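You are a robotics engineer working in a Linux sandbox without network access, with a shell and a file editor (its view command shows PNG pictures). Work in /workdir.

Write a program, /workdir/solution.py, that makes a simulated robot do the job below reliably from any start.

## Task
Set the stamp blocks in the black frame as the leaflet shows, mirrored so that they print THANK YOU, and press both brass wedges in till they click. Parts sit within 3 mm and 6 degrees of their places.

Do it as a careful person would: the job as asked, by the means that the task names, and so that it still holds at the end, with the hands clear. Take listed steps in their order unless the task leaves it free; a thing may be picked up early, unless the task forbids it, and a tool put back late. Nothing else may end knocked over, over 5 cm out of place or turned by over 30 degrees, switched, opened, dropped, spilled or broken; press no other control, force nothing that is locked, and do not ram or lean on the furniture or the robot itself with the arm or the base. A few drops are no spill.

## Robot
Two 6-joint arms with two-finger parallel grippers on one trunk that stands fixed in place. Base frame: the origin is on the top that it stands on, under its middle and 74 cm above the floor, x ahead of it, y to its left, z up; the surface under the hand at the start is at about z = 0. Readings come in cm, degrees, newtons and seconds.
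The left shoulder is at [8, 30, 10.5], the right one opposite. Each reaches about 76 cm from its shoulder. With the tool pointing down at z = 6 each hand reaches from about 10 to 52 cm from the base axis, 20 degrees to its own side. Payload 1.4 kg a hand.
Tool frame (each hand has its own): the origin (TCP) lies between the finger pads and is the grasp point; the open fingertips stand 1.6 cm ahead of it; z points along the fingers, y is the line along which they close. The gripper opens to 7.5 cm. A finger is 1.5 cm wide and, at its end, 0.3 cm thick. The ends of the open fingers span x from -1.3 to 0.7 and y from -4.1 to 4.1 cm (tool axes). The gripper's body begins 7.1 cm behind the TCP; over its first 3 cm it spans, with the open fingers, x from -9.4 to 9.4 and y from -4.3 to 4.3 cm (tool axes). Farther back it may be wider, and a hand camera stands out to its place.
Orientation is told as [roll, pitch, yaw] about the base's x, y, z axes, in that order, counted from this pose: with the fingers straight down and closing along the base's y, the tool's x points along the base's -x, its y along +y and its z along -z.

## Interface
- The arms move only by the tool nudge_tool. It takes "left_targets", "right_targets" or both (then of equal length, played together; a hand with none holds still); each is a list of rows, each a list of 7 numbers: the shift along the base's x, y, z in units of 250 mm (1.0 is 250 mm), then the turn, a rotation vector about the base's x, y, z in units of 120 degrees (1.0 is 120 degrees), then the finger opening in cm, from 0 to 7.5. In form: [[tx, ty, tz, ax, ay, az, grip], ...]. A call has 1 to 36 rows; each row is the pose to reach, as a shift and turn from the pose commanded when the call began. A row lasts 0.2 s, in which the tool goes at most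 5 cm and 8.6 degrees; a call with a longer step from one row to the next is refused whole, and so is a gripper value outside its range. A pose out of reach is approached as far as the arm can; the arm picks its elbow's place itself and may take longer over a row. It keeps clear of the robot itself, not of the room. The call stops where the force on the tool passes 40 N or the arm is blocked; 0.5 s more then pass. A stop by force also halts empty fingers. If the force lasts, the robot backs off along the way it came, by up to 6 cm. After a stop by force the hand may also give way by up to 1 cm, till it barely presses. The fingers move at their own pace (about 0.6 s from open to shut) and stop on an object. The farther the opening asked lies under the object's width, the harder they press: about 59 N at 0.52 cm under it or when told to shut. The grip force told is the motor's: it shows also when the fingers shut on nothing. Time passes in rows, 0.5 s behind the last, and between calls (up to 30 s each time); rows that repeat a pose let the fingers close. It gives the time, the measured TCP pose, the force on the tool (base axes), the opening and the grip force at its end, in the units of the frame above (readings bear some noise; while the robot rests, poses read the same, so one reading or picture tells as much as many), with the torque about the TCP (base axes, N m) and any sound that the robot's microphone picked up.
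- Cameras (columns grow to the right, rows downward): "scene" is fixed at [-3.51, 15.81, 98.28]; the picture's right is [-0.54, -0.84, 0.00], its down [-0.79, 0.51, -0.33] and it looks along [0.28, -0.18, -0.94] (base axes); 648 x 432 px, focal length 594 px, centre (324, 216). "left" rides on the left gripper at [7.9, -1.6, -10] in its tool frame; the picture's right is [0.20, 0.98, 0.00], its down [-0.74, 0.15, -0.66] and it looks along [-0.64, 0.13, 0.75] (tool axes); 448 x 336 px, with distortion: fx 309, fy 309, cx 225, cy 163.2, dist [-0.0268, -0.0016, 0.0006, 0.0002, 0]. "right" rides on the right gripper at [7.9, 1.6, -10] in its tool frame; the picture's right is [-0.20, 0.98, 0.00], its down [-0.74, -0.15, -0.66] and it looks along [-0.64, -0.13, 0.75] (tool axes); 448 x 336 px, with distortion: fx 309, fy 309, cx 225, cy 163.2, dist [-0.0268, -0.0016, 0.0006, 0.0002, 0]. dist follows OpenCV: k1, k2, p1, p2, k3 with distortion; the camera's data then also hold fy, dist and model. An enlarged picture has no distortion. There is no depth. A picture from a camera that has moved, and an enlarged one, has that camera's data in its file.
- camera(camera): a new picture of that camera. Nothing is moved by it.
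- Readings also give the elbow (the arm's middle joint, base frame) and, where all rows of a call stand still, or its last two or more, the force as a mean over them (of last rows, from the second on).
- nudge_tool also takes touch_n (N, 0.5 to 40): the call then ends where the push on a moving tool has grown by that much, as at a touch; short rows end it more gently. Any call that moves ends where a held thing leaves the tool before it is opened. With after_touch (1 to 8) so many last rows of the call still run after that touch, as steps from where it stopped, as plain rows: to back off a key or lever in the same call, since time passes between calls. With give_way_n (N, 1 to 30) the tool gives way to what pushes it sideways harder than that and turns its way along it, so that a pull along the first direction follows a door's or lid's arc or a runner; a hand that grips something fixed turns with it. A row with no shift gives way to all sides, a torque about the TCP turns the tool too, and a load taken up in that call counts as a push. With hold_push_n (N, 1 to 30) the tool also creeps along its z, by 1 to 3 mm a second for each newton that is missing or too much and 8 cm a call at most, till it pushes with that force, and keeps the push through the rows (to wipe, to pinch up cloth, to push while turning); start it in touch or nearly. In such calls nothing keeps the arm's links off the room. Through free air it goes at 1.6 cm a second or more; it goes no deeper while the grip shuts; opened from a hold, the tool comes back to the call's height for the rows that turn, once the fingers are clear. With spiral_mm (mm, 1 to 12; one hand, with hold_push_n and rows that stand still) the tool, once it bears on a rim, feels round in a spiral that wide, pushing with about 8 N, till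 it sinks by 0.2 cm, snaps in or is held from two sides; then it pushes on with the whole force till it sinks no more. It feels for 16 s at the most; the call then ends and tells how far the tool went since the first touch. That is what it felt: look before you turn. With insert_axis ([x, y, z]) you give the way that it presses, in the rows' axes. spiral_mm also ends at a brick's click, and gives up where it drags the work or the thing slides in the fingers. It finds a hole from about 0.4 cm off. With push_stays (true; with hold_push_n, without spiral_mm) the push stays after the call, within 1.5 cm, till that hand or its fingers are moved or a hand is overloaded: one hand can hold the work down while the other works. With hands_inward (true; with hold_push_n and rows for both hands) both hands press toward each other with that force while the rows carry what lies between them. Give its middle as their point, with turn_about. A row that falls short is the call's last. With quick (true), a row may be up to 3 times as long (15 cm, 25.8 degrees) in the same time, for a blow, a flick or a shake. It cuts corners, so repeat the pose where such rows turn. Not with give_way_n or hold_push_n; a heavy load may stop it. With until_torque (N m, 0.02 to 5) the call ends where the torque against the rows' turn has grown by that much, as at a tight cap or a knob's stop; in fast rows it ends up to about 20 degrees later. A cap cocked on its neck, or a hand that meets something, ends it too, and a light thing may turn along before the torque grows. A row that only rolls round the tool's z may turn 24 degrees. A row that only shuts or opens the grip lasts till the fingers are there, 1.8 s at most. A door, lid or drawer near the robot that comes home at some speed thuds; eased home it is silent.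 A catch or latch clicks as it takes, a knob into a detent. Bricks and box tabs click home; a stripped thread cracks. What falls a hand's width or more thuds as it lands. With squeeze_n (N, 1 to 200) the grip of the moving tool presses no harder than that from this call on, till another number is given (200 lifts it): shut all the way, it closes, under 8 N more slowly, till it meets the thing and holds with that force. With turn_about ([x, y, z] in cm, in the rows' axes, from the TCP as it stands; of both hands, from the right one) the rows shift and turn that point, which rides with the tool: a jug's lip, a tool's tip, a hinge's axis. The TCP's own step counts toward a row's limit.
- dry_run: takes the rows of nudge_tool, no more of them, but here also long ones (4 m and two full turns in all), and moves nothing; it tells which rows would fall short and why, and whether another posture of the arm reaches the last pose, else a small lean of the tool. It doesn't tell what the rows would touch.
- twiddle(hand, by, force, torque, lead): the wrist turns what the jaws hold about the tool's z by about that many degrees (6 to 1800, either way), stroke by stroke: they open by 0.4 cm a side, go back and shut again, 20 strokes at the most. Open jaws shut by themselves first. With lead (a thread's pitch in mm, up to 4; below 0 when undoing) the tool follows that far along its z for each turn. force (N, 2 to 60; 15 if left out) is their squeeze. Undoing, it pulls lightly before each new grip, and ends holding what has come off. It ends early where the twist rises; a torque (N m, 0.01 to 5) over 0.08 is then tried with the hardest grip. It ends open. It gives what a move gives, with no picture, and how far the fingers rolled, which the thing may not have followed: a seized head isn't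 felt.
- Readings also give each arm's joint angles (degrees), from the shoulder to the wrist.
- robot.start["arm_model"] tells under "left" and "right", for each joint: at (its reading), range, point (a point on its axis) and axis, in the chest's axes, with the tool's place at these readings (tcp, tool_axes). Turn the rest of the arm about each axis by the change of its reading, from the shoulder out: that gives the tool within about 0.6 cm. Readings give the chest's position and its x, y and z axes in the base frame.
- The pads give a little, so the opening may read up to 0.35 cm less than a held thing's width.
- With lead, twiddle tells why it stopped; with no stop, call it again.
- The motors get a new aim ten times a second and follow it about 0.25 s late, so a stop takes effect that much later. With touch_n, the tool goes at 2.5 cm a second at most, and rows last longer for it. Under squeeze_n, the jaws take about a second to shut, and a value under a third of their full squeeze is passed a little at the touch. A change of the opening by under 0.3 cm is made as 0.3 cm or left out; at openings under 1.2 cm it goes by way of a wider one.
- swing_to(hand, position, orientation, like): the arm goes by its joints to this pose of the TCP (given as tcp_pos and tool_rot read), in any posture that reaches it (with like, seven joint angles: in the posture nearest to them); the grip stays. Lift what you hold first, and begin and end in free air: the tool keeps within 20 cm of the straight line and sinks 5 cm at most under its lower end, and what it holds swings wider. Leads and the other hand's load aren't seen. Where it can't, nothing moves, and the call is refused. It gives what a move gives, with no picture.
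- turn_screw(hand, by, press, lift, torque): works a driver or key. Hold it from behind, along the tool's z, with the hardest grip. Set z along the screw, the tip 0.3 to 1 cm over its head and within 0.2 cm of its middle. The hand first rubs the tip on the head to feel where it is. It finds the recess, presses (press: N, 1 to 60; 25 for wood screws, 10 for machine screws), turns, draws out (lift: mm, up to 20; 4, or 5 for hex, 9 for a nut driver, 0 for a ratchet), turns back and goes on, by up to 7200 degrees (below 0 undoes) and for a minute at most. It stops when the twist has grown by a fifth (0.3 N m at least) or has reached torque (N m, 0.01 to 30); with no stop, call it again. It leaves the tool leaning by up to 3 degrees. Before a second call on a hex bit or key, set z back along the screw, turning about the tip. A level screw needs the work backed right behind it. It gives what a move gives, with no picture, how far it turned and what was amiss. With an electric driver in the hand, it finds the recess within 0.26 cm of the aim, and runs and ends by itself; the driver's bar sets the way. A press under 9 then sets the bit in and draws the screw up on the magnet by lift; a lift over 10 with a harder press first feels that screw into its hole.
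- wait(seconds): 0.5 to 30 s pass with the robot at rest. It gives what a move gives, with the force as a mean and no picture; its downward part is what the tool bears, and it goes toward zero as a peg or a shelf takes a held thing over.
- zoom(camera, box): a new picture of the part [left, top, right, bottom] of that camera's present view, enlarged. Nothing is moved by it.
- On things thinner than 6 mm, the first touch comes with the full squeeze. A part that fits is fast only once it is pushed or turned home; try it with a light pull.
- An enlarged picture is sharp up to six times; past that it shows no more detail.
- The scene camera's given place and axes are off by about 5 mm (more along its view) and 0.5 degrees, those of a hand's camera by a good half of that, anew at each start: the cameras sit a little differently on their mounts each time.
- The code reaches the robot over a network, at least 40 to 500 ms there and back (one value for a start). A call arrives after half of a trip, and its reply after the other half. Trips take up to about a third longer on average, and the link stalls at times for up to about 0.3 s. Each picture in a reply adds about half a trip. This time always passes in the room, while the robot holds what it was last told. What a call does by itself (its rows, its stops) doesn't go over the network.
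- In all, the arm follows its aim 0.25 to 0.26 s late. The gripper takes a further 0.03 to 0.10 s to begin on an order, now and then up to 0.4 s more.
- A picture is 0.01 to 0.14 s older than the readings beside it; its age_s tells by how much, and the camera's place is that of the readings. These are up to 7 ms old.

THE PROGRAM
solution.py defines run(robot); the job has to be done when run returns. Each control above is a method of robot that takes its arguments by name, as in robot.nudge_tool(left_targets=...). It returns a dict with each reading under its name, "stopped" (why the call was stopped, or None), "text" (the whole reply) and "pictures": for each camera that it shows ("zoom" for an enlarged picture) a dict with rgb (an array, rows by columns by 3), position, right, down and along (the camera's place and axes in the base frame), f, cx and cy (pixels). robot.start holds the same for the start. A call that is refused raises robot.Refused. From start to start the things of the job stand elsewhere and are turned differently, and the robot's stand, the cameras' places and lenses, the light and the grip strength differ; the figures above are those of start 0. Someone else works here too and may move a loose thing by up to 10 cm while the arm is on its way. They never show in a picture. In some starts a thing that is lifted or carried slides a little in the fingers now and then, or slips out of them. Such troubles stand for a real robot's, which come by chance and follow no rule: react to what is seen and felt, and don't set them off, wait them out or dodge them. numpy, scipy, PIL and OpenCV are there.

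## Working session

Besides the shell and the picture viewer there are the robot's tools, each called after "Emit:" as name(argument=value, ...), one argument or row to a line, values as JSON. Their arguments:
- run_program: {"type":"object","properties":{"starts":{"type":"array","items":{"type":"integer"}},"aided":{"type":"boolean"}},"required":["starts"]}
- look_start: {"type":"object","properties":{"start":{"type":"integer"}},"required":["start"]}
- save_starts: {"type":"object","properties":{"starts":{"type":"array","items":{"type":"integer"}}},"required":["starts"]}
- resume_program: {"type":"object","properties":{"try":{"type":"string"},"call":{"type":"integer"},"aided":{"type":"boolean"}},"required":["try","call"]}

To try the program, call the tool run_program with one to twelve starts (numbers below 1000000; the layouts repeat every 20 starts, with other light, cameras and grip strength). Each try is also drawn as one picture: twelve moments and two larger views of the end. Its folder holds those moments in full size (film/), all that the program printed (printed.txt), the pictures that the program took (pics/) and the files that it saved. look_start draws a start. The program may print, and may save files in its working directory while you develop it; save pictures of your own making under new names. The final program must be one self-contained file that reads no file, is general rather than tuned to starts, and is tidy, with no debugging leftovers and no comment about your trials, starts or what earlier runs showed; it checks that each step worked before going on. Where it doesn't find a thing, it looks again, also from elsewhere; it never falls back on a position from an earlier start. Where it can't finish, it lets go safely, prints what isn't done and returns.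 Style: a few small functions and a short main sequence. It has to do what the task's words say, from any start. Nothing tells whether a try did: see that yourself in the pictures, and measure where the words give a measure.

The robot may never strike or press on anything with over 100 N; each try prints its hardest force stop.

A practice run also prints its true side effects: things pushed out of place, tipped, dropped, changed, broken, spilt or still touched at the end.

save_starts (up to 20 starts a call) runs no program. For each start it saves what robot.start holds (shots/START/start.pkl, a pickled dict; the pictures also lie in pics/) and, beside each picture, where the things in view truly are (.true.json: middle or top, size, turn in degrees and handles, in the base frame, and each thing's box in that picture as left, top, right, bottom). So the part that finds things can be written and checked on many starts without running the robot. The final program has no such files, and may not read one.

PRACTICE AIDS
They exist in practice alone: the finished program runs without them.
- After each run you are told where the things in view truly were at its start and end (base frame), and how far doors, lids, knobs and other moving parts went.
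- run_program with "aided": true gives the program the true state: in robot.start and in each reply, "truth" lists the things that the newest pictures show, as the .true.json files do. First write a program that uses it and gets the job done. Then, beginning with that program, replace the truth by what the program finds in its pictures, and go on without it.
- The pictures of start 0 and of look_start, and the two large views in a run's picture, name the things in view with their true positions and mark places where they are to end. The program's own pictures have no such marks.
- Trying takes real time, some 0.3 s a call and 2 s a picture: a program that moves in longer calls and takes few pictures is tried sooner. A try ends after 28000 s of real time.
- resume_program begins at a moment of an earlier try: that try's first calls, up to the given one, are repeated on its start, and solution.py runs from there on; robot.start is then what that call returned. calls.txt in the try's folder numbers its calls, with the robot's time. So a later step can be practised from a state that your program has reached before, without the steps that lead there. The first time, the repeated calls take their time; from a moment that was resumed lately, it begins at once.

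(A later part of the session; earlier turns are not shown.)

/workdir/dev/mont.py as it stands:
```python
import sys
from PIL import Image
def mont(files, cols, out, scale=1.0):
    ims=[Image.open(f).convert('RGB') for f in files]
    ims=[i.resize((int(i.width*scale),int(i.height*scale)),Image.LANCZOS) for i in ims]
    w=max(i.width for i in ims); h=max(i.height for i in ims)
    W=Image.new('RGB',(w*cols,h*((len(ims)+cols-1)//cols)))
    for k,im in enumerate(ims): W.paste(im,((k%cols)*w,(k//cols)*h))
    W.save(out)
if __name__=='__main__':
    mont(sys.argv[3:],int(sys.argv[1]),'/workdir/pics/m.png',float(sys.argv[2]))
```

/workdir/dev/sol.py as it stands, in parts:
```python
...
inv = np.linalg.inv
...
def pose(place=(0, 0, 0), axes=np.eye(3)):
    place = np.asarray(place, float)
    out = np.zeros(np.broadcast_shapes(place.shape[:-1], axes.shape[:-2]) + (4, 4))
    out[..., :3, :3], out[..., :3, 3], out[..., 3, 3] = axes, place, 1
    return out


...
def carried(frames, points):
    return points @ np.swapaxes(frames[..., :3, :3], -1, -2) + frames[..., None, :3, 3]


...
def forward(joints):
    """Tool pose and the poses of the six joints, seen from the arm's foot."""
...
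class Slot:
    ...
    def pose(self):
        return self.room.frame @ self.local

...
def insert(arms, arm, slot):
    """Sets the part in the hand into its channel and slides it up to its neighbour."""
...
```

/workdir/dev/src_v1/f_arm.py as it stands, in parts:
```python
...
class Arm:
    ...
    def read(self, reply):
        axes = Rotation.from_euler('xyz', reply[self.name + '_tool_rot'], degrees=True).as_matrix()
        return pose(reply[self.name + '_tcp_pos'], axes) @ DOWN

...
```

```bash
cd /workdir && sed -n '/==== advance H/,$p' runs/017_start7/dbg.txt | cut -c1-230 | head -70; tail -5 runs/017_start7/dbg.txt | cut -c1-200; tail -20 runs/017_start7/printed.txt
```

```text
 158   272  ==== advance H cpu 25
 158   272    examine H [21.73 19.04  1.8 ] up[0. 0. 1.] ev[6.15 3.91 0.   0.  ]
 158   272    take H [21.73 19.04  1.8 ] up[0. 0. 1.] ev[6.15 3.91 0.   0.  ]
 158   272     grip left lean 0 pad [0. 0. 0.] axis 0 [-51. -13. 137.  54.  -0. -58.]
 161   275     measure known m 3.40 sh 1.00 H [21.67 19.    1.8 ] up[0. 0. 1.] ev[9.29 5.67 0.   0.  ] err [ 0.02 -0.    0.  ] yaw 156/156.0 tilt 0/0
 161   275     grip left lean 0 pad [0. 0. 0.] axis 0 [-51. -13. 137.  54.  -0. -58.]
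 164   281     reach 1 [ 0.08  0.02 -0.01 -0.11 -0.12  0.18]
 166   284    taken left opening 1.5
 166   284    place (array([24.25, 15.5 ,  1.8 ]), array([0., 0., 1.]), 'lean -0')
 166   284    put_down
 169   290     see_load [0.83 0.84 0.76] change [ 0.07  0.08  0.03  0.04 -0.09  0.13] err [-0.    0.06  0.05] yaw -120/-120.0 tilt 0/0
 175   298     measure known m 3.23 sh 1.00 H [23.93 15.54  1.92] up[ 0. -0.  1.] ev[11.9   7.27  0.    0.  ] err [-0.01  0.04  0.12] yaw -119/-119.0 tilt 1/0
 175   298    examine H [23.93 15.54  1.92] up[ 0. -0.  1.] ev[11.9   7.27  0.    0.  ]
 175   298    take H [23.93 15.54  1.92] up[ 0. -0.  1.] ev[11.9   7.27  0.    0.  ]
 175   298     grip right lean 15 pad [0.34 0.   0.88] axis 1 [69. 44. 62. 59.  1. -5.]
 179   308     measure known m 3.04 sh 1.00 H [23.94 15.52  1.81] up[ 0. -0.  1.] ev[12.75  8.52  0.    0.  ] err [-0.01  0.02  0.01] yaw -119/-119.0 tilt 0/0
 179   308     grip right lean 15 pad [0.34 0.   0.88] axis 1 [69. 44. 62. 58.  0. -5.]
 183   315     reach 1 [ 0.04 -0.06  0.    0.15  0.07 -0.06]
 185   318    taken right opening 1.89
 185   318    place slot
 185   318    insert right lean 15
 187   321     frame sup 4.33 sh 0.53 [-0.01 -0.    0.29] err [-0.01  0.01  0.  ] yaw -90/-90.0 tilt 0/0
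 188   321     see_load [ 0.   -0.11 -0.14] change [ 0.02  0.02  0.15  0.12 -0.01  0.09] err [ 0.02 -0.02 -0.56] yaw -90/-90.0 tilt 0/1
 189   324      at [ 0.61  0.33  2.95  7.89 -0.38 -0.11] F [-1.2  1.2 -0.1] 8 
 190   325      at [ 0.55  0.16  1.68  7.98 -0.16 -0.05] F [ 0.5 -0.   1.5] 3 
 191   326      at [ 0.49  0.32  1.54  7.98  0.03 -0.18] F [ 1.6 -0.9  0.9] 2 
 192   331     at [ 0.9   0.05 -0.34  0.18 -1.    0.04] F [ 0.9 -1.9 -0.8] 21 
 193   332     at [ 0.88  0.03 -0.33  0.18 -1.    0.03] F [-0.2  0.  -0.4] 2 
 194   334      at [ 0.58 -0.17  1.91 -0.56 -0.37 -0.15] F [-0.7 -0.2 -0.6] 5 
 196   336     frame sup 3.93 sh 0.54 [-0.01  0.02 -0.02] err [-0.02  0.03  0.  ] yaw -90/-90.0 tilt 0/0
 197   336     see_load [ 0.09 -0.02  0.01] change [-0.03 -0.03  0.05  0.22  0.    0.06] err [-0.02 -0.   -0.55] yaw -90/-90.0 tilt 0/0
 197   336     TRIAL 0 right 8 0.5 1.5 0.15 0.5 1 -0.34 0.03 -0.02
 198   339      at [ 0.59  0.28  2.94  7.99 -0.3  -0.3 ] F [-0.7  1.4  0.6] 8 
 199   340      at [ 0.53  0.15  1.66  8.07 -0.08  0.06] F [-0.9  0.3  0.3] 3 
 200   345     at [ 0.8  -0.63  0.3  -1.   -0.28 -0.07] F [ 2.1 -2.6  2. ] 22 
 200   345     TRIAL 0 right 8 1 1 0 1 1 0.30 0 0
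 201   347     at [-0.09 -0.2   0.36 -0.28  0.44 -0.17] F [ 2.  -0.   0.8] 6 
 202   348     at [ 0.13 -0.16  0.32 -0.35  0.07 -0.45] F [-0.8  0.7  1.1] 3 
 203   349     tip [ 0.44 -0.25  0.86] F [ 1.  -1.   0.4] 1 
 205   352    check False [-1.01  0.26] H TRUE err [-0.17  0.15 -0.3 ] yaw -90/-90.0 tilt 0/52
 208   356    check False [-1.    0.32] H TRUE err [-0.17  0.15 -0.3 ] yaw -90/-90.0 tilt 0/52
 209   356    measure known m 0.88 sh 0.44 [33.88 -1.35  2.8 ] err [0.02 0.16 0.  ] yaw 90/-90.0 tilt 0/0
 209   356    TROUBLE in advance the part does not sit in its slot
 209   356    examine H [33.88 -1.35  2.8 ] up[0. 0. 1.] ev[12.75  8.52  0.    0.  ]
 209   356    take H [33.88 -1.35  2.8 ] up[0. 0. 1.] ev[12.75  8.52  0.    0.  ]
 209   356     grip right lean 38 pad [ 0.48 -0.    0.88] axis 1 [ 37.  11. 114.  30.  31.  49.]
 212   361     measure known m 0.80 sh 0.40 [33.88 -1.35  2.8 ] err [-0.03  0.25  0.  ] yaw 89/-90.0 tilt 0/0
 212   361     TROUBLE in take the part is not where it was
 212   361    survey
 237   419     measure new m -0.26 sh 1.00 [ 9.49 25.93  1.4 ] err [-16.19   4.3   -0.3 ] yaw 0/-145.0 tilt 90/90
 244   438    TROUBLE in advance it was not found
 244   438    survey
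 251   447     measure new m -0.41 sh 1.00 [ 7.26 28.51  1.4 ] err [-18.53   7.05  -0.1 ] yaw 147/-145.0 tilt 0/90
 252   447     measure new m -0.47 sh 0.91 [ 3.87 32.24  1.4 ] err [-22.1   11.28  -0.5 ] yaw 74/-145.0 tilt 90/90
 261   467     measure new m 0.05 sh 1.00 [33.66 -1.39  1.4 ] err [-0.31  0.08 -0.6 ] yaw 91/-90.0 tilt 90/52
 271   488     measure new m -0.30 sh 1.00 [  8.95 -28.82   1.4 ] err [-23.4  -18.99  -1.1 ] yaw -150/2.0 tilt 90/0
 273   492    TROUBLE in advance it was not found
 273   492    survey
 276   496     measure new m 0.20 sh 1.00 [33.64 -1.43  1.4 ] err [-0.24  0.01 -0.6 ] yaw 90/-90.0 tilt 90/52
 277   496     measure new m 0.94 sh 1.00 [29.16 -6.02  1.4 ] err [-1.91  3.5   1.95] yaw -90/2.0 tilt 0/0
 278   496     measure new m 0.97 sh 1.00 [33.39 -6.26  1.4 ] err [1.3  3.49 1.95] yaw -90/2.0 tilt 0/0
 281   500     measure new m 0.05 sh 1.00 [27.99 -6.18  1.4 ] err [-2.83  3.51  1.69] yaw 90/2.0 tilt 90/0
 286   508     measure new m -0.18 sh 0.92 [  2.94 -26.73   1.4 ] err [-30.06 -17.97  -0.6 ] yaw 112/2.0 tilt 0/0
 287   508     measure new m -0.00 sh 1.00 [  2.38 -29.45   1.4 ] err [-30.22 -19.99  -1.1 ] yaw 109/2.0 tilt 90/0
 297   530     measure new m -0.30 sh 1.00 [ 9.77 30.38  1.4 ] err [-16.46   8.21  -0.5 ] yaw 131/-145.0 tilt 90/90
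 298   530     measure new m -0.18 sh 1.00 [ 4.4  26.07  1.4 ] err [-21.22   3.53  -0.3 ] yaw 132/-145.0 tilt 90/90
 308   554     measure new m -0.47 sh 1.00 [ 6.56 28.41  1.4 ] err [-20.35   7.01  -0.1 ] yaw 62/-145.0 tilt 0/90
 309   554     measure new m -0.25 sh 1.00 [ 4.72 31.44  1.4 ] err [-21.67   9.98  -0.5 ] yaw 38/-145.0 tilt 90/90
 309   554    TROUBLE in advance it was not found
 309   554    survey
 419   739     measure new m -1.17 sh 0.63 [34.05 -5.55  1.4 ] err [-0.33 -2.23 -0.3 ] yaw 90/-90.0 tilt 0/52
 422   744     measure new m 0.52 sh 1.00 [28.25 -6.05  1.4 ] err [-2.98  3.3   1.69] yaw -94/2.0 tilt 90/0
 429   755     measure new m -0.03 sh 1.00 [29.22 -6.3   1.4 ] err [-2.66  3.63  1.69] yaw 90/2.0 tilt 90/0
 444   787    TROUBLE in advance it was not found
 444   787    survey
A: the part is not where it was
H: the part does not sit in its slot
H: the part is not where it was
H: it was not found
H: it was not found
H: it was not found
H: it was not found
H: it was not found
H: it was not found
H: it was not found
```

```bash
cd /workdir && ls runs/017_start7 | grep -v "^d0" ; ls runs/017_start7/d01[89]* runs/017_start7/d02[01]*; python3 dev/mont.py 3 1 runs/017_start7/d0188_load.jpg runs/017_start7/d0197_load.jpg runs/017_start7/d0205_check.jpg runs/017_start7/d0208_check.jpg runs/017_start7/d0212_m.jpg runs/017_start7/d0261_m.jpg; tail -5 runs/017_start7/calls.txt | cut -c1-200; cat runs/017_start7/printed.txt | tail -3; ls runs/017_start7/
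```

```text
calls.txt
dbg.txt
film
film.png
pics
printed.txt
solution.py
views.pkl
runs/017_start7/d0187_frame.jpg
runs/017_start7/d0188_load.jpg
runs/017_start7/d0196_frame.jpg
runs/017_start7/d0197_load.jpg
runs/017_start7/d0205_check.jpg
runs/017_start7/d0208_check.jpg
runs/017_start7/d0209_m.jpg
runs/017_start7/d0212_m.jpg
445 789.8 s nudge_tool
446 790.0 s zoom
447 792.1 s nudge_tool
448 792.3 s zoom
449 795.6 s nudge_tool
H: it was not found
H: it was not found
H: it was not found
calls.txt
d0006_m.jpg
d0007_m.jpg
d0008_m.jpg
d0009_m.jpg
d0010_m.jpg
d0013_m.jpg
d0016_m.jpg
d0019_m.jpg
d0024_m.jpg
d0025_m.jpg
d0026_m.jpg
d0029_m.jpg
d0030_m.jpg
d0031_m.jpg
d0038_m.jpg
d0039_m.jpg
d0042_m.jpg
d0046_m.jpg
d0049_m.jpg
d0054_m.jpg
d0055_m.jpg
d0058_m.jpg
d0059_m.jpg
d0062_m.jpg
d0065_m.jpg
d0066_m.jpg
d0069_m.jpg
d0072_m.jpg
d0079_frame.jpg
d0080_load.jpg
d0087_frame.jpg
d0088_load.jpg
d0096_check.jpg
d0099_m.jpg
d0108_frame.jpg
d0109_load.jpg
d0116_frame.jpg
d0117_load.jpg
d0125_check.jpg
d0129_m.jpg
d0130_m.jpg
d0133_m.jpg
d0140_frame.jpg
d0141_load.jpg
d0148_frame.jpg
d0149_load.jpg
d0158_check.jpg
d0161_m.jpg
d0169_load.jpg
d0175_m.jpg
d0179_m.jpg
d0187_frame.jpg
d0188_load.jpg
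d0196_frame.jpg
d0197_load.jpg
d0205_check.jpg
d0208_check.jpg
d0209_m.jpg
d0212_m.jpg
d0237_m.jpg
d0251_m.jpg
d0252_m.jpg
d0261_m.jpg
d0271_m.jpg
d0276_m.jpg
d0277_m.jpg
d0278_m.jpg
d0281_m.jpg
d0286_m.jpg
d0287_m.jpg
d0297_m.jpg
d0298_m.jpg
d0308_m.jpg
d0309_m.jpg
d0318_m.jpg
d0321_m.jpg
d0336_m.jpg
d0341_m.jpg
d0342_m.jpg
d0343_m.jpg
d0344_m.jpg
d0347_m.jpg
d0348_m.jpg
d0349_m.jpg
d0354_m.jpg
d0364_m.jpg
d0365_m.jpg
d0368_m.jpg
d0377_m.jpg
d0378_m.jpg
d0379_m.jpg
d0380_m.jpg
d0383_m.jpg
d0386_m.jpg
d0389_m.jpg
d0390_m.jpg
d0399_m.jpg
d0400_m.jpg
d0403_m.jpg
d0415_m.jpg
d0418_m.jpg
d0419_m.jpg
d0422_m.jpg
d0429_m.jpg
dbg.txt
film
film.png
pics
printed.txt
solution.py
views.pkl
```

View /workdir/pics/m.png

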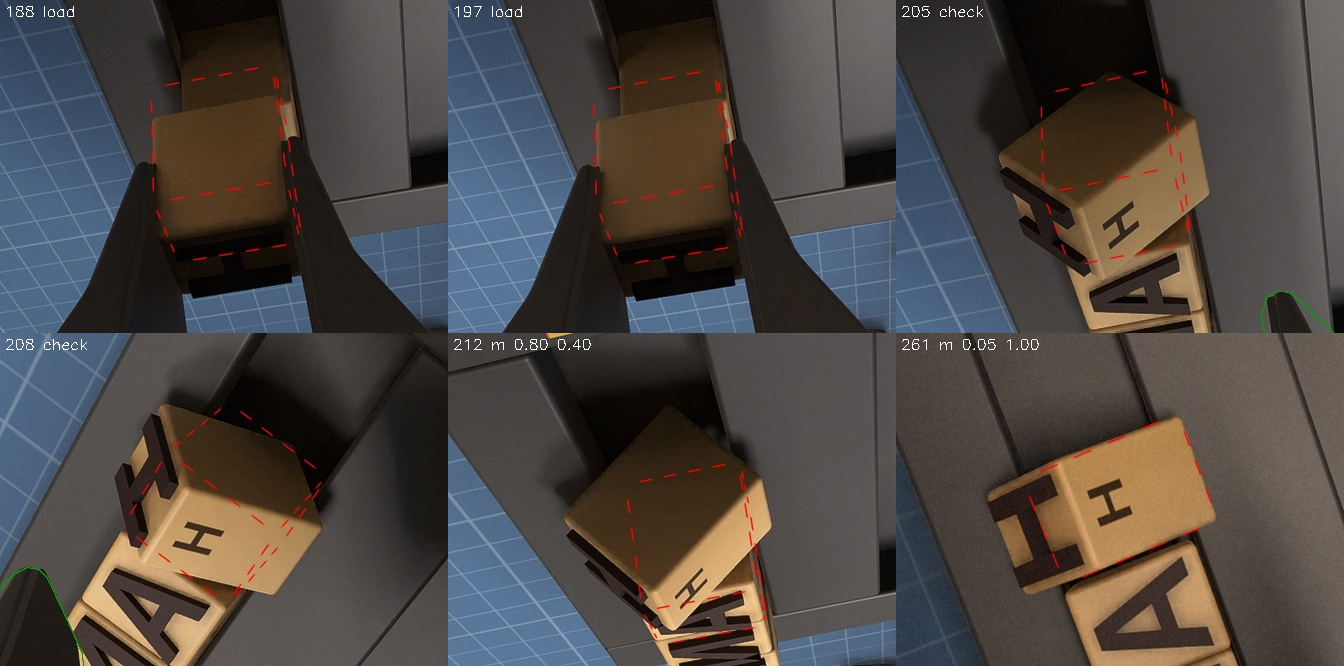

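```bash
cd /workdir && sed -n 205,222p runs/017_start5/dbg.txt | cut -c1-200; echo; sed -n 195,262p runs/017_start6/dbg.txt | cut -c1-200
```

```text
 263   422    put_down
 266   430     measure new m 1.10 sh 0.36 [ 24.18 -17.38   1.4 ] err [-0.    0.05 -0.  ] yaw 109/112.0 tilt 0/0
 267   430     see_load [1.3  1.32 1.41] change [-0.01  0.06 -0.08 -0.03  0.17 -0.1 ] err [ 0.07 -0.    0.14] yaw -32/8.0 tilt 91/90
 273   438     measure known m 3.34 sh 1.00 wedge [36.66 -8.74  1.25] up[ 1.  0. -0.] ev[6.46 4.72 5.05 2.12] err [ 0.01 -0.04 -0.05] yaw 3/92.0 tilt 90/90
 273   438    examine wedge [36.66 -8.74  1.25] up[ 1.  0. -0.] ev[6.46 4.72 5.05 2.12]
 273   438    take wedge [36.66 -8.74  1.25] up[ 1.  0. -0.] ev[6.46 4.72 5.05 2.12]
 273   438     grip right lean -38 pad [0.33 0.   0.37] axis 1 [ 13.  38.  93.  62.  37. -67.]
 276   444     measure known m 1.79 sh 1.00 wedge [36.67 -8.73  1.25] up[1. 0. 0.] ev[6.24 4.92 4.77 2.46] err [ 0.02 -0.03 -0.05] yaw 117/92.0 tilt 90/90
 276   444     grip right lean -37 pad [0.33 0.   0.37] axis 1 [ 13.  38.  93.  63.  37. -67.]
 278   450      TEXT the right forearm leant on something, up to 9 N
 279   450      TEXT the right forearm leant on something, up to 4 N
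 281   452      TEXT the right forearm leant on something, up to 4 N
 282   454      TEXT the right forearm leant on something, up to 13 N
 283   455      TEXT the right forearm leant on something, up to 7 N
 284   456     reach 3 [-0.11  0.02  0.01 -0.03  0.27 -0.07]
 286   459    taken right opening 1.85
 286   459    place (array([ 26.75, -18.5 ,   1.75]), array([0., 0., 1.]), 'lean 53')
 286   459    put_down

 246   492    take wedge [11.45 19.72  1.25] up[ 1.  0. -0.] ev[3.83 3.11 2.66 3.21]
 246   492     grip right lean 45 pad [ 0.33  0.42 -0.  ] axis 2 [72. 41. 77. 45. 39. 63.]
 251   510     measure new m 0.00 sh 1.00 [ 5.42 32.91  1.4 ] err [-4.54 12.39 -0.  ] yaw 14/-142.0 tilt 0/90
 252   510     measure known m 3.07 sh 1.00 wedge [11.39 19.75  1.25] up[ 1. -0.  0.] ev[4.89 3.95 3.36 3.63] err [-0.07 -0.    0.05] yaw -45/-142.0 tilt 90/90
 252   510     grip right lean 45 pad [ 0.33  0.42 -0.  ] axis 2 [72. 41. 77. 45. 40. 64.]
 255   519     reach 1 [ 0.04  0.06 -0.05 -0.01 -0.19 -0.06]
 257   523    taken right opening 2.18
 257   523    place (array([ 21.85, -13.26,   1.25]), array([1., 0., 0.]), 'lean 45')
 257   523    put_down
 258   529     TEXT right hand out of reach, approached as far as the arm can: row 19 (row 19: the arm would meet the robot's body; short by 0.5 cm and 1.0 degrees)
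 258   529     TROUBLE in nudge the hand was stopped
 258   529    place (array([ 29.84, -11.19,   1.25]), array([1., 0., 0.]), 'lean 45')
 258   529    put_down
 261   534     see_load [0.86 0.92 1.01] change [-0.03  0.18 -0.05  0.07  0.09 -0.02] err [0.04 0.02 0.06] yaw 14/14.0 tilt 91/91
 267   544     measure known m 3.13 sh 1.00 wedge [ 29.75 -11.44   1.24] up[ 1. -0.  0.] ev[5.94 4.75 4.05 4.03] err [-0.09  0.05 -0.06] yaw 126/97.0 tilt 90/90
 267   544    examine wedge [ 29.75 -11.44   1.24] up[ 1. -0.  0.] ev[5.94 4.75 4.05 4.03]
 267   544    take wedge [ 29.75 -11.44   1.24] up[ 1. -0.  0.] ev[5.94 4.75 4.05 4.03]
 267   544     grip right lean -37 pad [0.33 0.   0.79] axis 1 [ 11.  27. 111.  61.  34. -63.]
 270   554     measure known m 2.36 sh 1.00 wedge [ 29.85 -11.4    1.25] up[ 1.  0. -0.] ev[6.14 4.96 3.94 3.93] err [ 0.01  0.09 -0.05] yaw -59/97.0 tilt 90/90
 270   554     grip right lean -38 pad [0.33 0.   0.79] axis 1 [ 11.  28. 110.  61.  34. -62.]
 273   561      TEXT the right forearm leant on something, up to 6 N
 276   565     reach 4 [-0.07 -0.07 -0.37 -0.17  0.11  0.31]
 278   568    taken right opening 1.85
 278   568    place slot
 278   568    insert right lean 52
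 281   578     frame sup 0.62 sh 0.63 [0.   0.09 0.1 ] err [0.01 0.13 0.  ] yaw -90/-90.0 tilt 0/0
 282   578     see_load [0.19 0.17 0.12] change [-0.08  0.16 -0.01  0.08  0.06  0.12] err [-0.04  0.06 -0.15] yaw -90/-90.0 tilt 0/1
 283   583      at [ 0.45  0.33  2.85 10.94 -0.15 -0.02] F [-0.2  0.3 -1.3] 11 
 284   584      at [ 0.51  0.34  1.42 10.61 -0.16  0.16] F [-0.2 -0.4  0.8] 3 
 285   591     at [ 0.26 -0.13 -0.07 -1.09 -0.46 -0.25] F [ 0.4 -0.3  1.6] 28 
 286   592     at [ 0.26 -0.13 -0.07 -1.09 -0.46 -0.25] F [ 0.1 -0.8  1.3] 2 
 287   594      at [ 0.2  -0.1   1.92 -0.32 -0.44  0.01] F [ 0.1  0.6 -4.7] 4 
 289   596     frame sup 0.01 sh 0.66 [ 0.    0.03 -0.14] err [0.01 0.16 0.  ] yaw -90/-90.0 tilt 0/0
 290   596     see_load [0.23 0.18 0.12] change [-0.02  0.01  0.03  0.16  0.05 -0.09] err [-0.    0.04 -0.13] yaw -90/-90.0 tilt 0/1
 290   596     TRIAL 1 right 11 0.5 0.5 0.15 0.5 1 -0.07 0.03 -0.14
 291   601      at [ 0.52  0.36  2.89 10.7   0.01 -0.19] F [-0.2  0.1 -1.7] 11 
 292   602      at [ 0.48  0.42  1.34 10.66 -0.29  0.26] F [-0.7  1.8 -0.4] 3 
 293   604      at [ 0.47  0.41  1.45 10.66 -0.22 -0.19] F [ 0.7  1.2 -1.7] 2 
 294   610     at [ 0.21 -0.14 -0.04 -1.   -0.49 -0.32] F [ 1.7 -2.3  2. ] 28 
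 295   612     at [ 0.22 -0.12 -0.03 -1.   -0.4  -0.32] F [-0.4 -1.3  1.5] 2 
 296   613      at [ 0.33 -0.04  1.89 -0.31 -0.48 -0.13] F [-0.5  0.1 -1.3] 4 
 298   615     frame sup 0.26 sh 0.66 [-0.    0.   -0.03] err [0.01 0.16 0.  ] yaw -90/-90.0 tilt 0/0
 299   615     see_load [0.64 0.78 0.7 ] change [-0.05  0.02 -0.11  0.12 -0.12 -0.11] err [-0.01  0.04 -0.02] yaw -90/-90.0 tilt 0/1
 299   615     TRIAL 1 right 11 1.0 0.5 0.15 0.5 1 -0.04 0.00 -0.03
 300   620      at [ 0.56  0.28  2.83 10.9  -0.33 -0.01] F [ 0.1  0.4 -2.1] 11 
 301   621      at [ 0.5   0.07  1.39 10.35 -0.28  0.12] F [-0.1 -0.1  0.5] 3 
 302   622      at [ 0.57  0.32  1.45 10.79 -0.18 -0.12] F [-1.5 -0.2  0. ] 2 
 303   624      at [ 0.48  0.25  1.55 10.9  -0.04  0.06] F [-0.3  0.4 -0.8] 2 
 304   630     at [ 0.2  -0.17  0.11 -1.23 -0.18 -0.35] F [ 1.7 -2.5  2.2] 28 
 305   632     at [ 0.2  -0.17  0.11 -1.23 -0.18 -0.35] F [ 1.1 -1.8  2.2] 2 
 306   634      at [ 0.25 -0.02  1.85 -0.33 -0.28  0.09] F [ 0.2 -0.9 -1.3] 4 
 308   635     frame sup 0.55 sh 0.66 [ 0.01  0.03 -0.02] err [0.02 0.09 0.  ] yaw -90/-90.0 tilt 0/0
 309   635     see_load [0.75 0.87 0.68] change [-0.04 -0.01  0.03  0.04  0.17 -0.  ] err [-0.1   0.08 -0.04] yaw -90/-90.0 tilt 0/1
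 309   635     TRIAL 1 right 11 0.5 0.5 0.0 1.0 1 0.11 0.03 -0.02
 310   639      at [0.49 0.22 2.9  7.93 0.08 0.16] F [ 0.6  0.2 -0.3] 8 
 311   641      at [ 0.52  0.16  1.34  7.61 -0.39 -0.15] F [1.4 1.3 2.9] 3 
 312   642      at [0.46 0.28 1.58 7.92 0.23 0.08] F [ 0.3 -3.2 -1.2] 2 
 313   648     at [ 0.17 -0.22  0.07 -1.23 -0.33 -0.4 ] F [ 2.8 -1.9  3.9] 26 
 313   648     TRIAL 1 right 8 1 1 0 1 1 0.07 0 0
 314   650     at [ 0.1  -0.26  0.2  -1.55 -0.05 -0.19] F [ 1.9 -1.2 -0.8] 3 
 315   651     tip [0.39 0.01 0.56] F [ 0.5  0.3 -2.3] 1 
 317   654    check True [0.62 0.07] wedge TRUE err [-0.04  0.23 -0.15] yaw -90/-89.0 tilt 0/0
 317   654  ==== press wedge cpu 47
 317   654   press
 319   661    frame sup 4.24 sh 0.46 [-0.04 -0.13  0.21] err [-0.02 -0.04  0.  ] yaw -90/-90.0 tilt 0/0
 320   664    tip [-0.14  0.16  4.18] F [ 2.2 -0.1 -0.5] 1 
 321   666     tip [0.13 0.05 1.84] F [-1.   0.3  0.8] 5 
 322   667    tip [0.08 0.17 1.26] F [ 0.6 -0.7  3.3] 3 
```

```bash
cd /workdir && for s in 0 1 3 4 5 8 9 10 11 12; do echo "start $s"; awk '/==== press/{p=1;next} /====/{p=0} p' runs/017_start$s/dbg.txt | grep "tip\|snap\|STOP\|press" | cut -c12-70 | tr -s ' ' | sed 's/tip //; s/ F / /' | tr '\n' '|' | sed 's/press/\n/g'; echo; done
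```

```text
start 0
 
| [-0.04 0.12 4.34] [-0.4 0.4 0.7] 1 | [ 0.11 -0.02 1.91] [ 0.6 -0.6 0.9] 5 | [0.3 0.13 1.24] [ 1.6 -1.7 3.6] 4 | [0.42 0.15 1.09] [ 0.6 -0.7 14.3] 5 | TEXT heard: snap| [0.37 0.17 0.94] [-1.1 -0.6 22. ] 3 | 
| [0. 0.06 4.15] [-0.2 0.2 0.5] 1 | [ 0.07 -0.02 1.92] [ 0.2 -0.1 1.3] 5 | [0.23 0.19 1.23] [-0.6 -0.1 4.1] 4 | [0.31 0.25 1.07] [-0.1 0.7 16.7] 5 | TEXT heard: snap| [0.28 0.28 0.96] [-0.6 0.4 22.4] 3 |
start 1
 
| [ 0.18 -0.1 4.17] [-0.6 0.8 0.7] 1 | [0.1 0.03 1.89] [-0.2 0.1 1.1] 5 | [-0.03 -0.11 1.21] [-0.4 0.3 3.8] 4 | TEXT heard: snap| [-0.1 -0.24 1. ] [-1. 0.1 17.7] 6 | 
| [0.13 0.07 4.17] [-3.1 4.2 -0.2] 1 | [ 0.02 -0.1 1.78] [-3.5 3.8 1.2] 5 | [0.17 0.06 1.21] [-0. -0.6 1.6] 3 | [0.2 0.08 1.07] [ 0.6 -0.8 15. ] 5 | TEXT heard: snap| [0.14 0.09 0.96] [ 0.5 -0.8 22.6] 3 |
start 3
 
| [0.03 0.22 3.95] [-1.1 -0.9 -0.6] 1 | [ 0.08 -0.04 1.91] [-0.4 1.2 0.6] 4 | [-0.1 -0. 1.13] [ 0.3 -0.1 4.4] 4 | [-0.44 0.02 0.85] [ 0.9 -0.8 13.5] 6 | [-0.44 -0.06 0.68] [-1. -1.2 21. ] 4 | [-0.57 -0.17 0.49] [ 0.4 1. 26.9] 3 | [-0.65 -0.26 0.06] [ 1.7 1.1 32.7] 3 | STOPPED stopped in row 3 (left hand): the force on the t| 
| 
| [ 0.07 -0.05 4.18] [-1.2 0.3 0.9] 1 | [0.02 0.08 1.91] [ 0. -0.2 1.1] 5 | [0.15 0.24 1.21] [-0.9 0.9 3.3] 4 | TEXT heard: snap| [0.14 0.33 0.96] [ 0.2 -0.5 15.2] 6 | 
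| [0.61 0.15 4.17] [-1.5 -1. -0.4] 1 | [-0.25 -0.02 1.64] [1. 0.5 0.5] 5 | [-0.16 -0.11 1.74] [-1.4 -0.7 -0.1] 2 | [0.1 0.02 1.85] [ 0.7 0.8 -0.7] 2 | [-0.28 0.11 1.17] [0.5 0.6 5.1] 4 | [-0.53 0.01 0.87] [ 0.8 0.8 15. ] 6 | [-0.57 -0.05 0.76] [ 1.5 1.1 22.5] 3 | [-0.7 -0.11 0.54] [ 1.1 0.8 28.3] 3 | [-0.77 -0.16 0.2 ] [ 3.6 1.9 33.9] 3 | STOPPED stopped in row 2 (left hand): the force on the t| 
| [-0.44 0.21 2.76] [-0. 0.6 -0.9] 1 | [0.02 0.07 1.92] [-6.2 -2.9 -1.1] 3 | [0.07 0.01 1.08] [ 0.6 -0.6 2.8] 4 | TEXT heard: snap| [ 0.08 -0.08 0.92] [ 2.3 -0.1 17.4] 5 |
start 4
 
| [0.05 0.35 4.53] [ 2.5 -1.9 -0.4] 1 | [-0.05 -0.01 1.87] [-0.6 1.1 0.1] 5 | [ 0.13 -0.07 1.25] [-0.7 1.2 5. ] 4 | [ 0.06 -0.2 1.04] [-0. 0.5 15.7] 5 | [ 0.09 -0.25 0.93] [-1.8 -0. 22.4] 3 | [ 0.16 -0.39 0.63] [ 0.3 -1. 26.6] 3 | [ 0.16 -0.42 0.31] [-0.1 -1.1 32.2] 3 | STOPPED stopped in row 3 (right hand): the force on the | TEXT heard: snap| 
| [-0.45 0.05 2.81] [-1.5 0.9 0.6] 1 | [-0. 0.02 2. ] [ 0. -0.5 0.2] 3 | [0.08 0.02 1.97] [ 0.8 -1.2 -0.3] 2 | [0.18 0.03 1.15] [-2.6 3.9 3.6] 4 | 
| [-0.06 0.17 4.22] [ 2.1 -0.7 -0.4] 1 | [ 0.06 -0.08 1.74] [ 3.5 -3.1 -1.1] 5 | [0.24 0.12 1.24] [-1.2 -0.3 4.4] 3 | [0.35 0.11 1.06] [-0.5 -0.6 15.1] 5 | TEXT heard: snap| [0.35 0.12 0.89] [-2. 0.7 21.7] 3 |
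start 5
 
| [ 0.15 -0.05 4.17] [ 0.2 0.5 -0.2] 1 | [0.04 0.03 1.93] [-1.2 0.4 0.7] 5 | [ 0.07 -0.03 1.24] [-0.4 -0. 4.2] 4 | [ 0.02 -0.11 1.1 ] [ 0.2 -2.2 16.2] 5 | [ 0.05 -0.17 1.04] [-1.4 -0. 24.5] 3 | TEXT heard: snap| [ 0.15 -0.25 0.81] [-1.6 1.3 28.3] 3 | 
| [0.1 0.05 4.1 ] [-0.4 -0.2 0.4] 1 | [0.08 0.04 1.81] [ 0. -0.2 0.2] 4 | [0.18 0.16 1.21] [-0.9 -0.1 4. ] 3 | [0.26 0.22 1.09] [ 0.9 -1.3 16.5] 4 | TEXT heard: snap| [0.3 0.22 0.99] [-0.3 0.5 23.3] 3 |
start 8
 
| [-0.03 0.21 4.19] [-0.5 0.3 0.2] 1 | [ 0.02 -0.05 1.89] [-0.1 0.5 0.4] 5 | [0.15 0.08 1.16] [-1.5 1.2 3.7] 4 | [0.21 0.16 1.01] [-0.9 0.5 16.3] 5 | TEXT heard: snap| [0.23 0.12 0.89] [ 0.2 -0.4 23.8] 3 | 
| [0.11 0.15 4.28] [ 1.3 -0.2 0. ] 1 | [ 0.02 -0. 1.91] [0.8 0.1 0.8] 5 | [0.13 0.03 1.18] [-0.3 0.6 3.8] 4 | [0.2 0.11 1.03] [ 0.8 -0.6 15.9] 5 | TEXT heard: snap| [0.22 0.14 0.92] [ 1.9 -1.4 21.3] 3 |
start 9
 
| [0.09 0.12 4.55] [-0.2 1.4 1.6] 1 | [0.03 0.15 2.2 ] [-0.4 -0.1 0.8] 5 | [0.02 0.11 2.17] [-0.4 0.5 0.7] 2 | [ 0.1 -0. 1.67] [ 2. -1.7 -0.8] 2 | [ 0.14 -0.04 1.7 ] [ 0.3 -1. -0.4] 2 | [0.15 0.07 1.3 ] [-0.2 0.2 3. ] 3 | [0.25 0.05 1.03] [-1.1 1.1 17.8] 6 | TEXT heard: snap| [0.28 0.08 0.81] [-1.9 0.7 23.7] 4 | 
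| [0.2 0.31 4.19] [-0.5 1. 0.6] 1 | [-0.18 0.22 2.05] [-1.2 2. 1.1] 5 | [-0.06 0.23 1.82] [-1.2 1.1 0.5] 2 | [ 0.29 -0.06 1.91] [ 0.3 -0.3 -0.8] 2 | [0.1 0.02 1.87] [-1.1 0.7 0.5] 2 | [ 0.15 -0.01 1.24] [ 2.6 -2. 2.4] 4 | [0.31 0.06 1.02] [ 0. -1.3 15.4] 6 | TEXT heard: snap| [0.29 0.08 0.85] [ 0. -0.6 20.6] 4 |
start 10
 
| [0.11 0.02 4.21] [ 0.2 0.6 -0.1] 1 | [0.04 0.03 2. ] [ 0.2 -0.1 0.9] 5 | [ 0.07 -0.05 1.84] [-0.3 -0.7 1.4] 2 | [0.28 0.1 1.22] [ 0.6 -0.9 3.3] 3 | TEXT heard: snap| [0.34 0.1 0.94] [-0.4 0. 16.4] 5 | 
| [0.2 0.04 4.22] [-1.1 0.8 -0.3] 1 | [ 0.05 -0.05 1.92] [-1.6 2.1 1.6] 5 | [0.25 0.06 1.22] [-0. -0.1 2.4] 4 | [0.36 0.09 1.04] [-0.4 0. 14.4] 5 | TEXT heard: snap| [0.34 0.08 0.88] [-1.3 -0.7 21.1] 3 |
start 11
 
| [ 0.07 -0.08 4.05] [ 0.9 -0.6 0.5] 1 | [ 0.14 -0.09 1.8 ] [ 1.5 -3.7 0. ] 4 | [ 0.06 -0.13 1.27] [ 1.3 -0.3 3.1] 3 | [ 0.01 -0.19 1.15] [-0.4 -0.4 16.4] 4 | TEXT heard: snap| [ 0.03 -0.19 1.06] [ 0.6 0.3 22.6] 3 | 
| [0.2 0.14 4.21] [-0.1 0.3 0.1] 1 | [0.07 0.07 1.91] [ 0.1 -0.3 0.8] 5 | [0.15 0.09 1.27] [-0.2 0.5 4.4] 3 | [0.18 0.13 1.18] [ 0.5 -0.1 15.5] 4 | [0.18 0.14 1.13] [ 0.1 -0.6 21.9] 3 | TEXT heard: snap| [0.21 0.11 0.91] [ 0.1 -0.4 27.6] 3 |
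start 12
 
| [ 0.11 -0.16 4.23] [ 0.7 -0.1 -1.7] 1 | [0.01 0.01 1.99] [ 1. -0.1 0.8] 5 | [0.06 0.05 1.81] [-0.8 -0.1 1.3] 2 | [ 0.01 -0.02 1.34] [ 0.4 -0.3 4.5] 3 | [-0.02 -0.01 1.18] [-2.7 2.9 17.9] 5 | [ 0. -0.02 1.13] [ 0.3 -0.1 20.8] 3 | TEXT heard: snap| [ 0.03 -0. 1.01] [ 1.5 -1.4 26.3] 3 | 
| [-0.13 0.04 4.18] [-0.8 1.5 -0.8] 1 | [0.01 0.1 2.09] [0.2 0.2 0.9] 5 | [0.03 0.12 2.08] [ 1.9 -1.9 0. ] 2 | [-0.01 0.1 2.08] [ 1.4 -0.6 0.4] 2 | [0.01 0.12 2.08] [-0.1 -1.9 0. ] 2 | [0.13 0.26 1.3 ] [-1.6 1.7 6.6] 4 | [0.19 0.43 1.15] [ 0.3 -1.7 14.8] 5 | TEXT heard: snap| [0.22 0.41 1. ] [ 0.2 -0.9 21.5] 3 |
```

```bash
cd /workdir && python3 - <<'E'
import re,glob,sys
sys.path.insert(0,'dev')
import numpy as np
from sol import *
np.set_printoptions(precision=2,suppress=True,linewidth=200)
rows=[]
for f in sorted(glob.glob('runs/017_start*/dbg.txt')):
    L=open(f).read().splitlines()
    for i,l in enumerate(L):
        if ' grip ' in l and i+1<len(L) and ('reach' in L[i+1] or 'TEXT' in L[i+1] or 'TROUBLE' in L[i+1]):
            m=re.search(r'grip (\w+) lean (-?\d+) pad (\[.*?\]) axis (\d) \[(.*?)\]',l)
            q=np.array([float(x) for x in m.group(5).split()])
            tool,links=forward(q)
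            cam=carried(inv(links[2])@tool,np.array([[8.7,1.7 if m.group(1)=='right' else -1.7,-11],[-9.4,4.3,-7.7],[-9.4,-4.3,-7.7]]))
            d=np.hypot(np.hypot(cam[:,0],cam[:,1]),(cam[:,2]-25.2).clip(0))
            rows.append((int(m.group(2)),f[14:-8],m.group(1),m.group(3),q,d,L[i+1][12:].strip()[:60]))
for r in sorted(rows,key=lambda r:r[0]):
    if r[0]<=-30 or r[5].min()<7: print(*r)
E
```

```text
-45 0 right [0.48 0.   0.88] [-20.  13. 136.  50.  43. -62.] [13.75 17.31 18.44] reach 4 [-0.02  0.18 -0.29 -0.17 -0.2   0.44]
-45 10 right [-0.48  0.    0.88] [-15.  22. 123.  49.  43. -70.] [13.78 17.55 18.37] reach 4 [-0.02  0.04 -0.3   0.05  0.01  0.1 ]
-45 11 right [ 0.   -0.42  0.42] [-38.  12. 137.  41.  44. -76.] [13.63 17.69 18.28] reach 4 [-0.12  0.06 -0.2  -0.    0.09 -0.09]
-38 1 left [0.33 0.   0.37] [  4.  16. 127.  59. -33.  49.] [14.67 18.5  17.24] reach 1 [ 0.    0.06  0.03 -0.03 -0.09  0.03]
-38 10 right [0.48 0.   0.79] [-38.   6. 141.  51.  32. -59.] [15.2  17.52 18.48] reach 3 [-0.04 -0.03 -0.09 -0.14  0.28  0.14]
-38 12 right [ 0.33 -0.    0.79] [ -7.  -4. 150.  36.  41. -93.] [14.06 18.14 18.02] reach 2 [ 0.07  0.01  0.04 -0.04  0.01 -0.39]
-38 3 right [0.33 0.   0.79] [ 28.   6. 139.  38.  36. -88.] [14.63 18.11 18.17] reach 2 [ 0.04 -0.04  0.03  0.03 -0.08 -0.1 ]
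-38 4 right [0.   0.48 0.37] [ -2.  25. 113.  62.  33. -53.] [14.64 17.34 18.5 ] reach 1 [-0.01  0.01 -0.03  0.23  0.03  0.17]
-38 4 right [ 0.   -0.48  0.37] [-30.  28. 109.  53.  37. -70.] [14.54 17.69 18.41] reach 1 [ 0.02 -0.02  0.06 -0.1  -0.09 -0.01]
-38 4 right [ 0.33 -0.    0.79] [  2.  11. 133.  53.  34. -56.] [14.88 17.4  18.5 ] reach 1 [-0.01 -0.02  0.03 -0.13  0.06 -0.14]
-38 5 left [-0.   -0.48  0.37] [  7.  32. 103.  63. -35.  58.] [14.48 18.49 17.42] reach 1 [-0.02  0.   -0.04  0.04  0.1   0.04]
-38 6 right [0.33 0.   0.79] [ 11.  28. 110.  61.  34. -62.] [14.76 17.55 18.47] TEXT the right forearm leant on something, up to 6 N
-38 8 right [ 0.33 -0.    0.79] [  7.  28. 110.  61.  34. -59.] [14.69 17.47 18.48] reach 1 [ 0.09 -0.   -0.01  0.08 -0.16 -0.19]
-37 0 right [0.33 0.   0.79] [  40.   57.   58.   58.   39. -100.] [14.43 18.28 17.88] reach 4 [ 0.08  0.12  0.08  0.09 -0.23  0.03]
-37 0 right [0.33 0.   0.79] [  43.   48.   74.   48.   38. -103.] [14.62 18.33 17.83] reach 2 [ 0.03  0.06  0.08  0.08  0.05 -0.04]
-37 1 right [ 0.33 -0.    0.79] [ 36.  56.  59.  64.  36. -97.] [14.73 18.25 17.96] reach 4 [-0.12  0.01  0.09 -0.1   0.22  0.02]
-37 10 right [ 0.33 -0.    0.79] [ 37.  42.  84.  47.  38. -99.] [14.53 18.27 17.93] reach 3 [ 0.01  0.04  0.06  0.03 -0.01 -0.09]
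-37 11 left [-0.48  0.    0.37] [-69.  19. 120.  46.  36. -77.] [14.76 17.88 18.33] reach 2 [-0.03  0.03  0.05 -0.03  0.14  0.03]
-37 11 right [0.33 0.   0.79] [ 34.  44.  82.  54.  37. -91.] [14.53 18.15 18.1 ] reach 1 [ 0.    0.01  0.   -0.04 -0.23 -0.12]
-37 11 right [ 0. -0. -0.] [-38.   9. 138.  67.  18. -24.] [14.83 17.19 18.2 ] reach 4 [ 0.11  0.01  0.01  0.12 -0.17  0.06]
-37 12 left [0.   0.48 0.37] [ -9.  34.  98.  62. -36.  65.] [14.53 18.45 17.58] reach 4 [ 0.11 -0.04  0.12  0.2  -0.27 -0.12]
-37 12 left [ 0.48 -0.    0.79] [ 38.  -2. 148.  50. -34.  63.] [14.96 18.47 17.58] reach 2 [ 0.04 -0.    0.05 -0.   -0.39 -0.07]
-37 12 right [ 0.33 -0.    0.79] [ 34.  55.  61.  63.  41. -96.] [14.11 18.19 17.92] reach 1 [ 0.06 -0.02  0.03  0.25 -0.35 -0.36]
-37 5 right [0.33 0.   0.37] [ 13.  38.  93.  63.  37. -67.] [14.42 17.61 18.43] TEXT the right forearm leant on something, up to 9 N
-37 5 right [0.33 0.   0.79] [  42.   40.   89.   42.   38. -103.] [14.62 18.33 17.84] reach 1 [-0.06  0.    0.08  0.02  0.22  0.08]
-37 9 right [0.   0.48 0.37] [ 13.  36.  94.  59.  37. -71.] [14.5  17.71 18.4 ] reach 3 [-0.01  0.01 -0.   -0.06  0.1  -0.21]
-37 9 right [0.33 0.   0.79] [ 24.  11. 132.  39.  39. -84.] [14.24 17.99 18.21] reach 2 [ 0.07  0.02  0.01 -0.17 -0.22  0.01]
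-30 11 right [0.48 0.   0.88] [ 63. -12. 148.  66. -22.  44.] [14.78 18.36 17.41] TEXT right hand out of reach, approached as far as the arm c
-30 6 right [ 0.   -0.68 -0.65] [ 40.   7. 134.  69.  14. -24.] [14.88 17.32 18.11] TEXT right hand out of reach, approached as far as the arm c
-30 6 right [-0.   -0.68 -0.65] [ 39.   7. 134.  69.  14. -24.] [14.88 17.32 18.11] TEXT right hand out of reach, approached as far as the arm c
-30 6 right [ 0.   -0.68 -0.65] [ 39.   7. 134.  69.  14. -24.] [14.88 17.32 18.11] TEXT right hand out of reach, approached as far as the arm c
-30 6 right [-0.   -0.68 -0.65] [ 40.   7. 134.  69.  14. -24.] [14.88 17.32 18.11] TEXT right hand out of reach, approached as far as the arm c
-30 6 right [-0.    0.68 -0.65] [ 40.   7. 134.  69.  14. -24.] [14.88 17.32 18.11] TEXT right hand out of reach, approached as far as the arm c
-30 6 right [ 0.    0.68 -0.65] [ 40.   7. 134.  69.  14. -24.] [14.88 17.32 18.11] TEXT right hand out of reach, approached as far as the arm c
-30 6 right [ 0.    0.68 -0.65] [ 40.   7. 135.  70.  14. -24.] [14.74 17.32 18.11] TEXT right hand out of reach, approached as far as the arm c
-30 6 right [-0.    0.68 -0.65] [ 39.   7. 134.  69.  14. -24.] [14.88 17.32 18.11] TEXT right hand out of reach, approached as far as the arm c
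-30 6 right [ 0.    0.68 -0.65] [ 40.   7. 134.  69.  14. -24.] [14.88 17.32 18.11] TEXT right hand out of reach, approached as far as the arm c
```

```bash
cd /workdir && python3 - <<'E'
import sys
sys.path.insert(0,'dev')
import numpy as np
from sol import *
np.set_printoptions(precision=2,suppress=True,linewidth=200)
for q,part,frame in (([13,38,93,62,37,-67],[36.5,-8.7],[26,-6]),([11,28,110,61,34,-62],[29.5,-11.4],[21,-1]),([7,28,110,61,34,-59],0,[26,-1]),([13,36,94,59,37,-71],0,[31,4])):
    tool,links=forward(np.array(q,float)); F=pose([6,-30,0]); T=F@tool
    print(T[:3,3],T[:3,2],part,frame)
    print(carried(T,np.array([[-9.6,4.6,-6.5],[-9.6,-4.6,-6.5],[-9.6,0,-5.5],[-4.4,0,-16.6],[-4.4,0,-20],[8.7,1.7,-11]])))
    print((F@links)[:,:3,3])
E
grep -n "^ *[0-9]* *[0-9]* *\(place\|take\)" runs/017_start5/dbg.txt | sed -n 1,30p | cut -c1-150; ls runs/017_start5/film | head -20; ls runs/017_start5/pics | sed -n 1,3p
```

```text
[37.03 -9.25  2.36] [-0.31  0.55 -0.78] [36.5, -8.7] [26, -6]
[[ 46.96 -16.74   1.5 ]
 [ 39.09 -21.51   1.3 ]
 [ 42.72 -18.58   0.62]
 [ 44.01 -21.21  12.52]
 [ 45.06 -23.07  15.17]
 [ 38.29  -8.65  16.42]]
[[  6.   -30.     0.  ]
 [  7.95 -29.55  10.5 ]
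 [ 23.79 -25.89  31.3 ]
 [ 45.63 -20.85  19.76]
 [ 44.01 -21.22  12.55]
 [ 44.01 -21.22  12.55]]
[ 30.22 -12.55   2.31] [-0.37  0.5  -0.78] [29.5, -11.4] [21, -1]
[[ 40.46 -19.59   1.27]
 [ 32.83 -24.72   1.63]
 [ 36.27 -21.66   0.67]
 [ 38.22 -23.73  12.59]
 [ 39.49 -25.42  15.26]
 [ 32.08 -11.29  16.25]]
[[  6.   -30.     0.  ]
 [  7.96 -29.62  10.5 ]
 [ 20.13 -27.25  33.81]
 [ 40.6  -23.28  19.62]
 [ 38.23 -23.73  12.62]
 [ 38.23 -23.73  12.62]]
[ 31.18 -14.4    2.31] [-0.34  0.52 -0.78] 0 [26, -1]
[[ 41.24 -21.72   1.42]
 [ 33.46 -26.63   1.48]
 [ 37.01 -23.65   0.66]
 [ 38.58 -25.99  12.59]
 [ 39.73 -27.76  15.26]
 [ 32.7  -13.45  16.33]]
[[  6.   -30.     0.  ]
 [  7.99 -29.76  10.5 ]
 [ 20.29 -28.25  33.81]
 [ 40.98 -25.7   19.62]
 [ 38.59 -26.    12.62]
 [ 38.59 -26.    12.62]]
[37.97 -8.95  2.97] [-0.26  0.56 -0.79] 0 [31, 4]
[[ 47.5  -16.97   2.42]
 [ 39.39 -21.3    2.  ]
 [ 43.19 -18.58   1.43]
 [ 43.98 -21.22  13.37]
 [ 44.85 -23.12  16.05]
 [ 38.84  -8.34  17.06]]
[[  6.   -30.     0.  ]
 [  7.95 -29.55  10.5 ]
 [ 23.07 -26.06  31.86]
 [ 45.11 -20.97  20.71]
 [ 43.98 -21.23  13.4 ]
 [ 43.98 -21.23  13.4 ]]
32:  71    98    take K [ 41.8  -19.02   1.2 ] up[ 0. -0.  1.] ev[ 2.23 -0.35  0.    0.  ]
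37:  79   113    taken right opening 1.89
38:  79   113    place slot
60:  99   149    take N [38.87 -4.7   1.8 ] up[0. 0. 1.] ev[5.78 4.16 0.   0.  ]
65: 108   160    taken right opening 1.5
66: 108   160    place (array([ 34.75, -16.5 ,   1.8 ]), array([0., 0., 1.]), 'lean 15')
73: 120   178    take N [ 34.71 -16.71   1.8 ] up[-0.  0.  1.] ev[12.46  7.39  0.    0.  ]
78: 128   192    taken right opening 1.89
79: 128   192    place slot
101: 147   222    take A [35.79  1.38  1.8 ] up[-0. -0.  1.] ev[2.4  1.19 0.   0.  ]
106: 156   237    taken right opening 1.89
107: 156   237    place slot
129: 175   268    take H [19.08 -9.26  1.8 ] up[-0. -0.  1.] ev[2.53 2.13 0.   0.  ]
136: 185   280    taken right opening 1.89
137: 185   280    place slot
159: 204   310    take T [36.55 19.58  1.  ] up[ 0. -1.  0.] ev[ 1.43  0.   -0.67 -1.08]
164: 213   331    taken left opening 1.5
165: 213   331    place (array([32.75,  5.5 ,  1.8 ]), array([0., 0., 1.]), 'lean 52')
170: 223   351    take T [32.58  5.65  1.8 ] up[-0. -0.  1.] ev[ 3.77  0.21 -0.54 -0.87]
175: 235   373    taken right opening 1.89
176: 235   373    place slot
198: 254   406    take wedge [16.5   4.98  1.25] up[1. 0. 0.] ev[4.13 2.51 2.26 1.42]
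203: 263   422    taken right opening 1.85
204: 263   422    place (array([36.75, -8.5 ,  1.25]), array([1., 0., 0.]), 'lean -0')
210: 273   438    take wedge [36.66 -8.74  1.25] up[ 1.  0. -0.] ev[6.46 4.72 5.05 2.12]
220: 286   459    taken right opening 1.85
221: 286   459    place (array([ 26.75, -18.5 ,   1.75]), array([0., 0., 1.]), 'lean 53')
227: 297   478    take wedge [ 26.43 -18.45   1.76] up[-0. -0.  1.] ev[6.98 5.56 5.32 3.07]
234: 307   490    taken right opening 1.85
235: 307   490    place slot
00_0s.png
01_38s.png
02_83s.png
03_125s.png
04_184s.png
05_256s.png
06_362s.png
07_504s.png
08_694s.png
09_813s.png
10_952s.png
11_1075s.png
000_left.json
000_left.png
000_right.json
```

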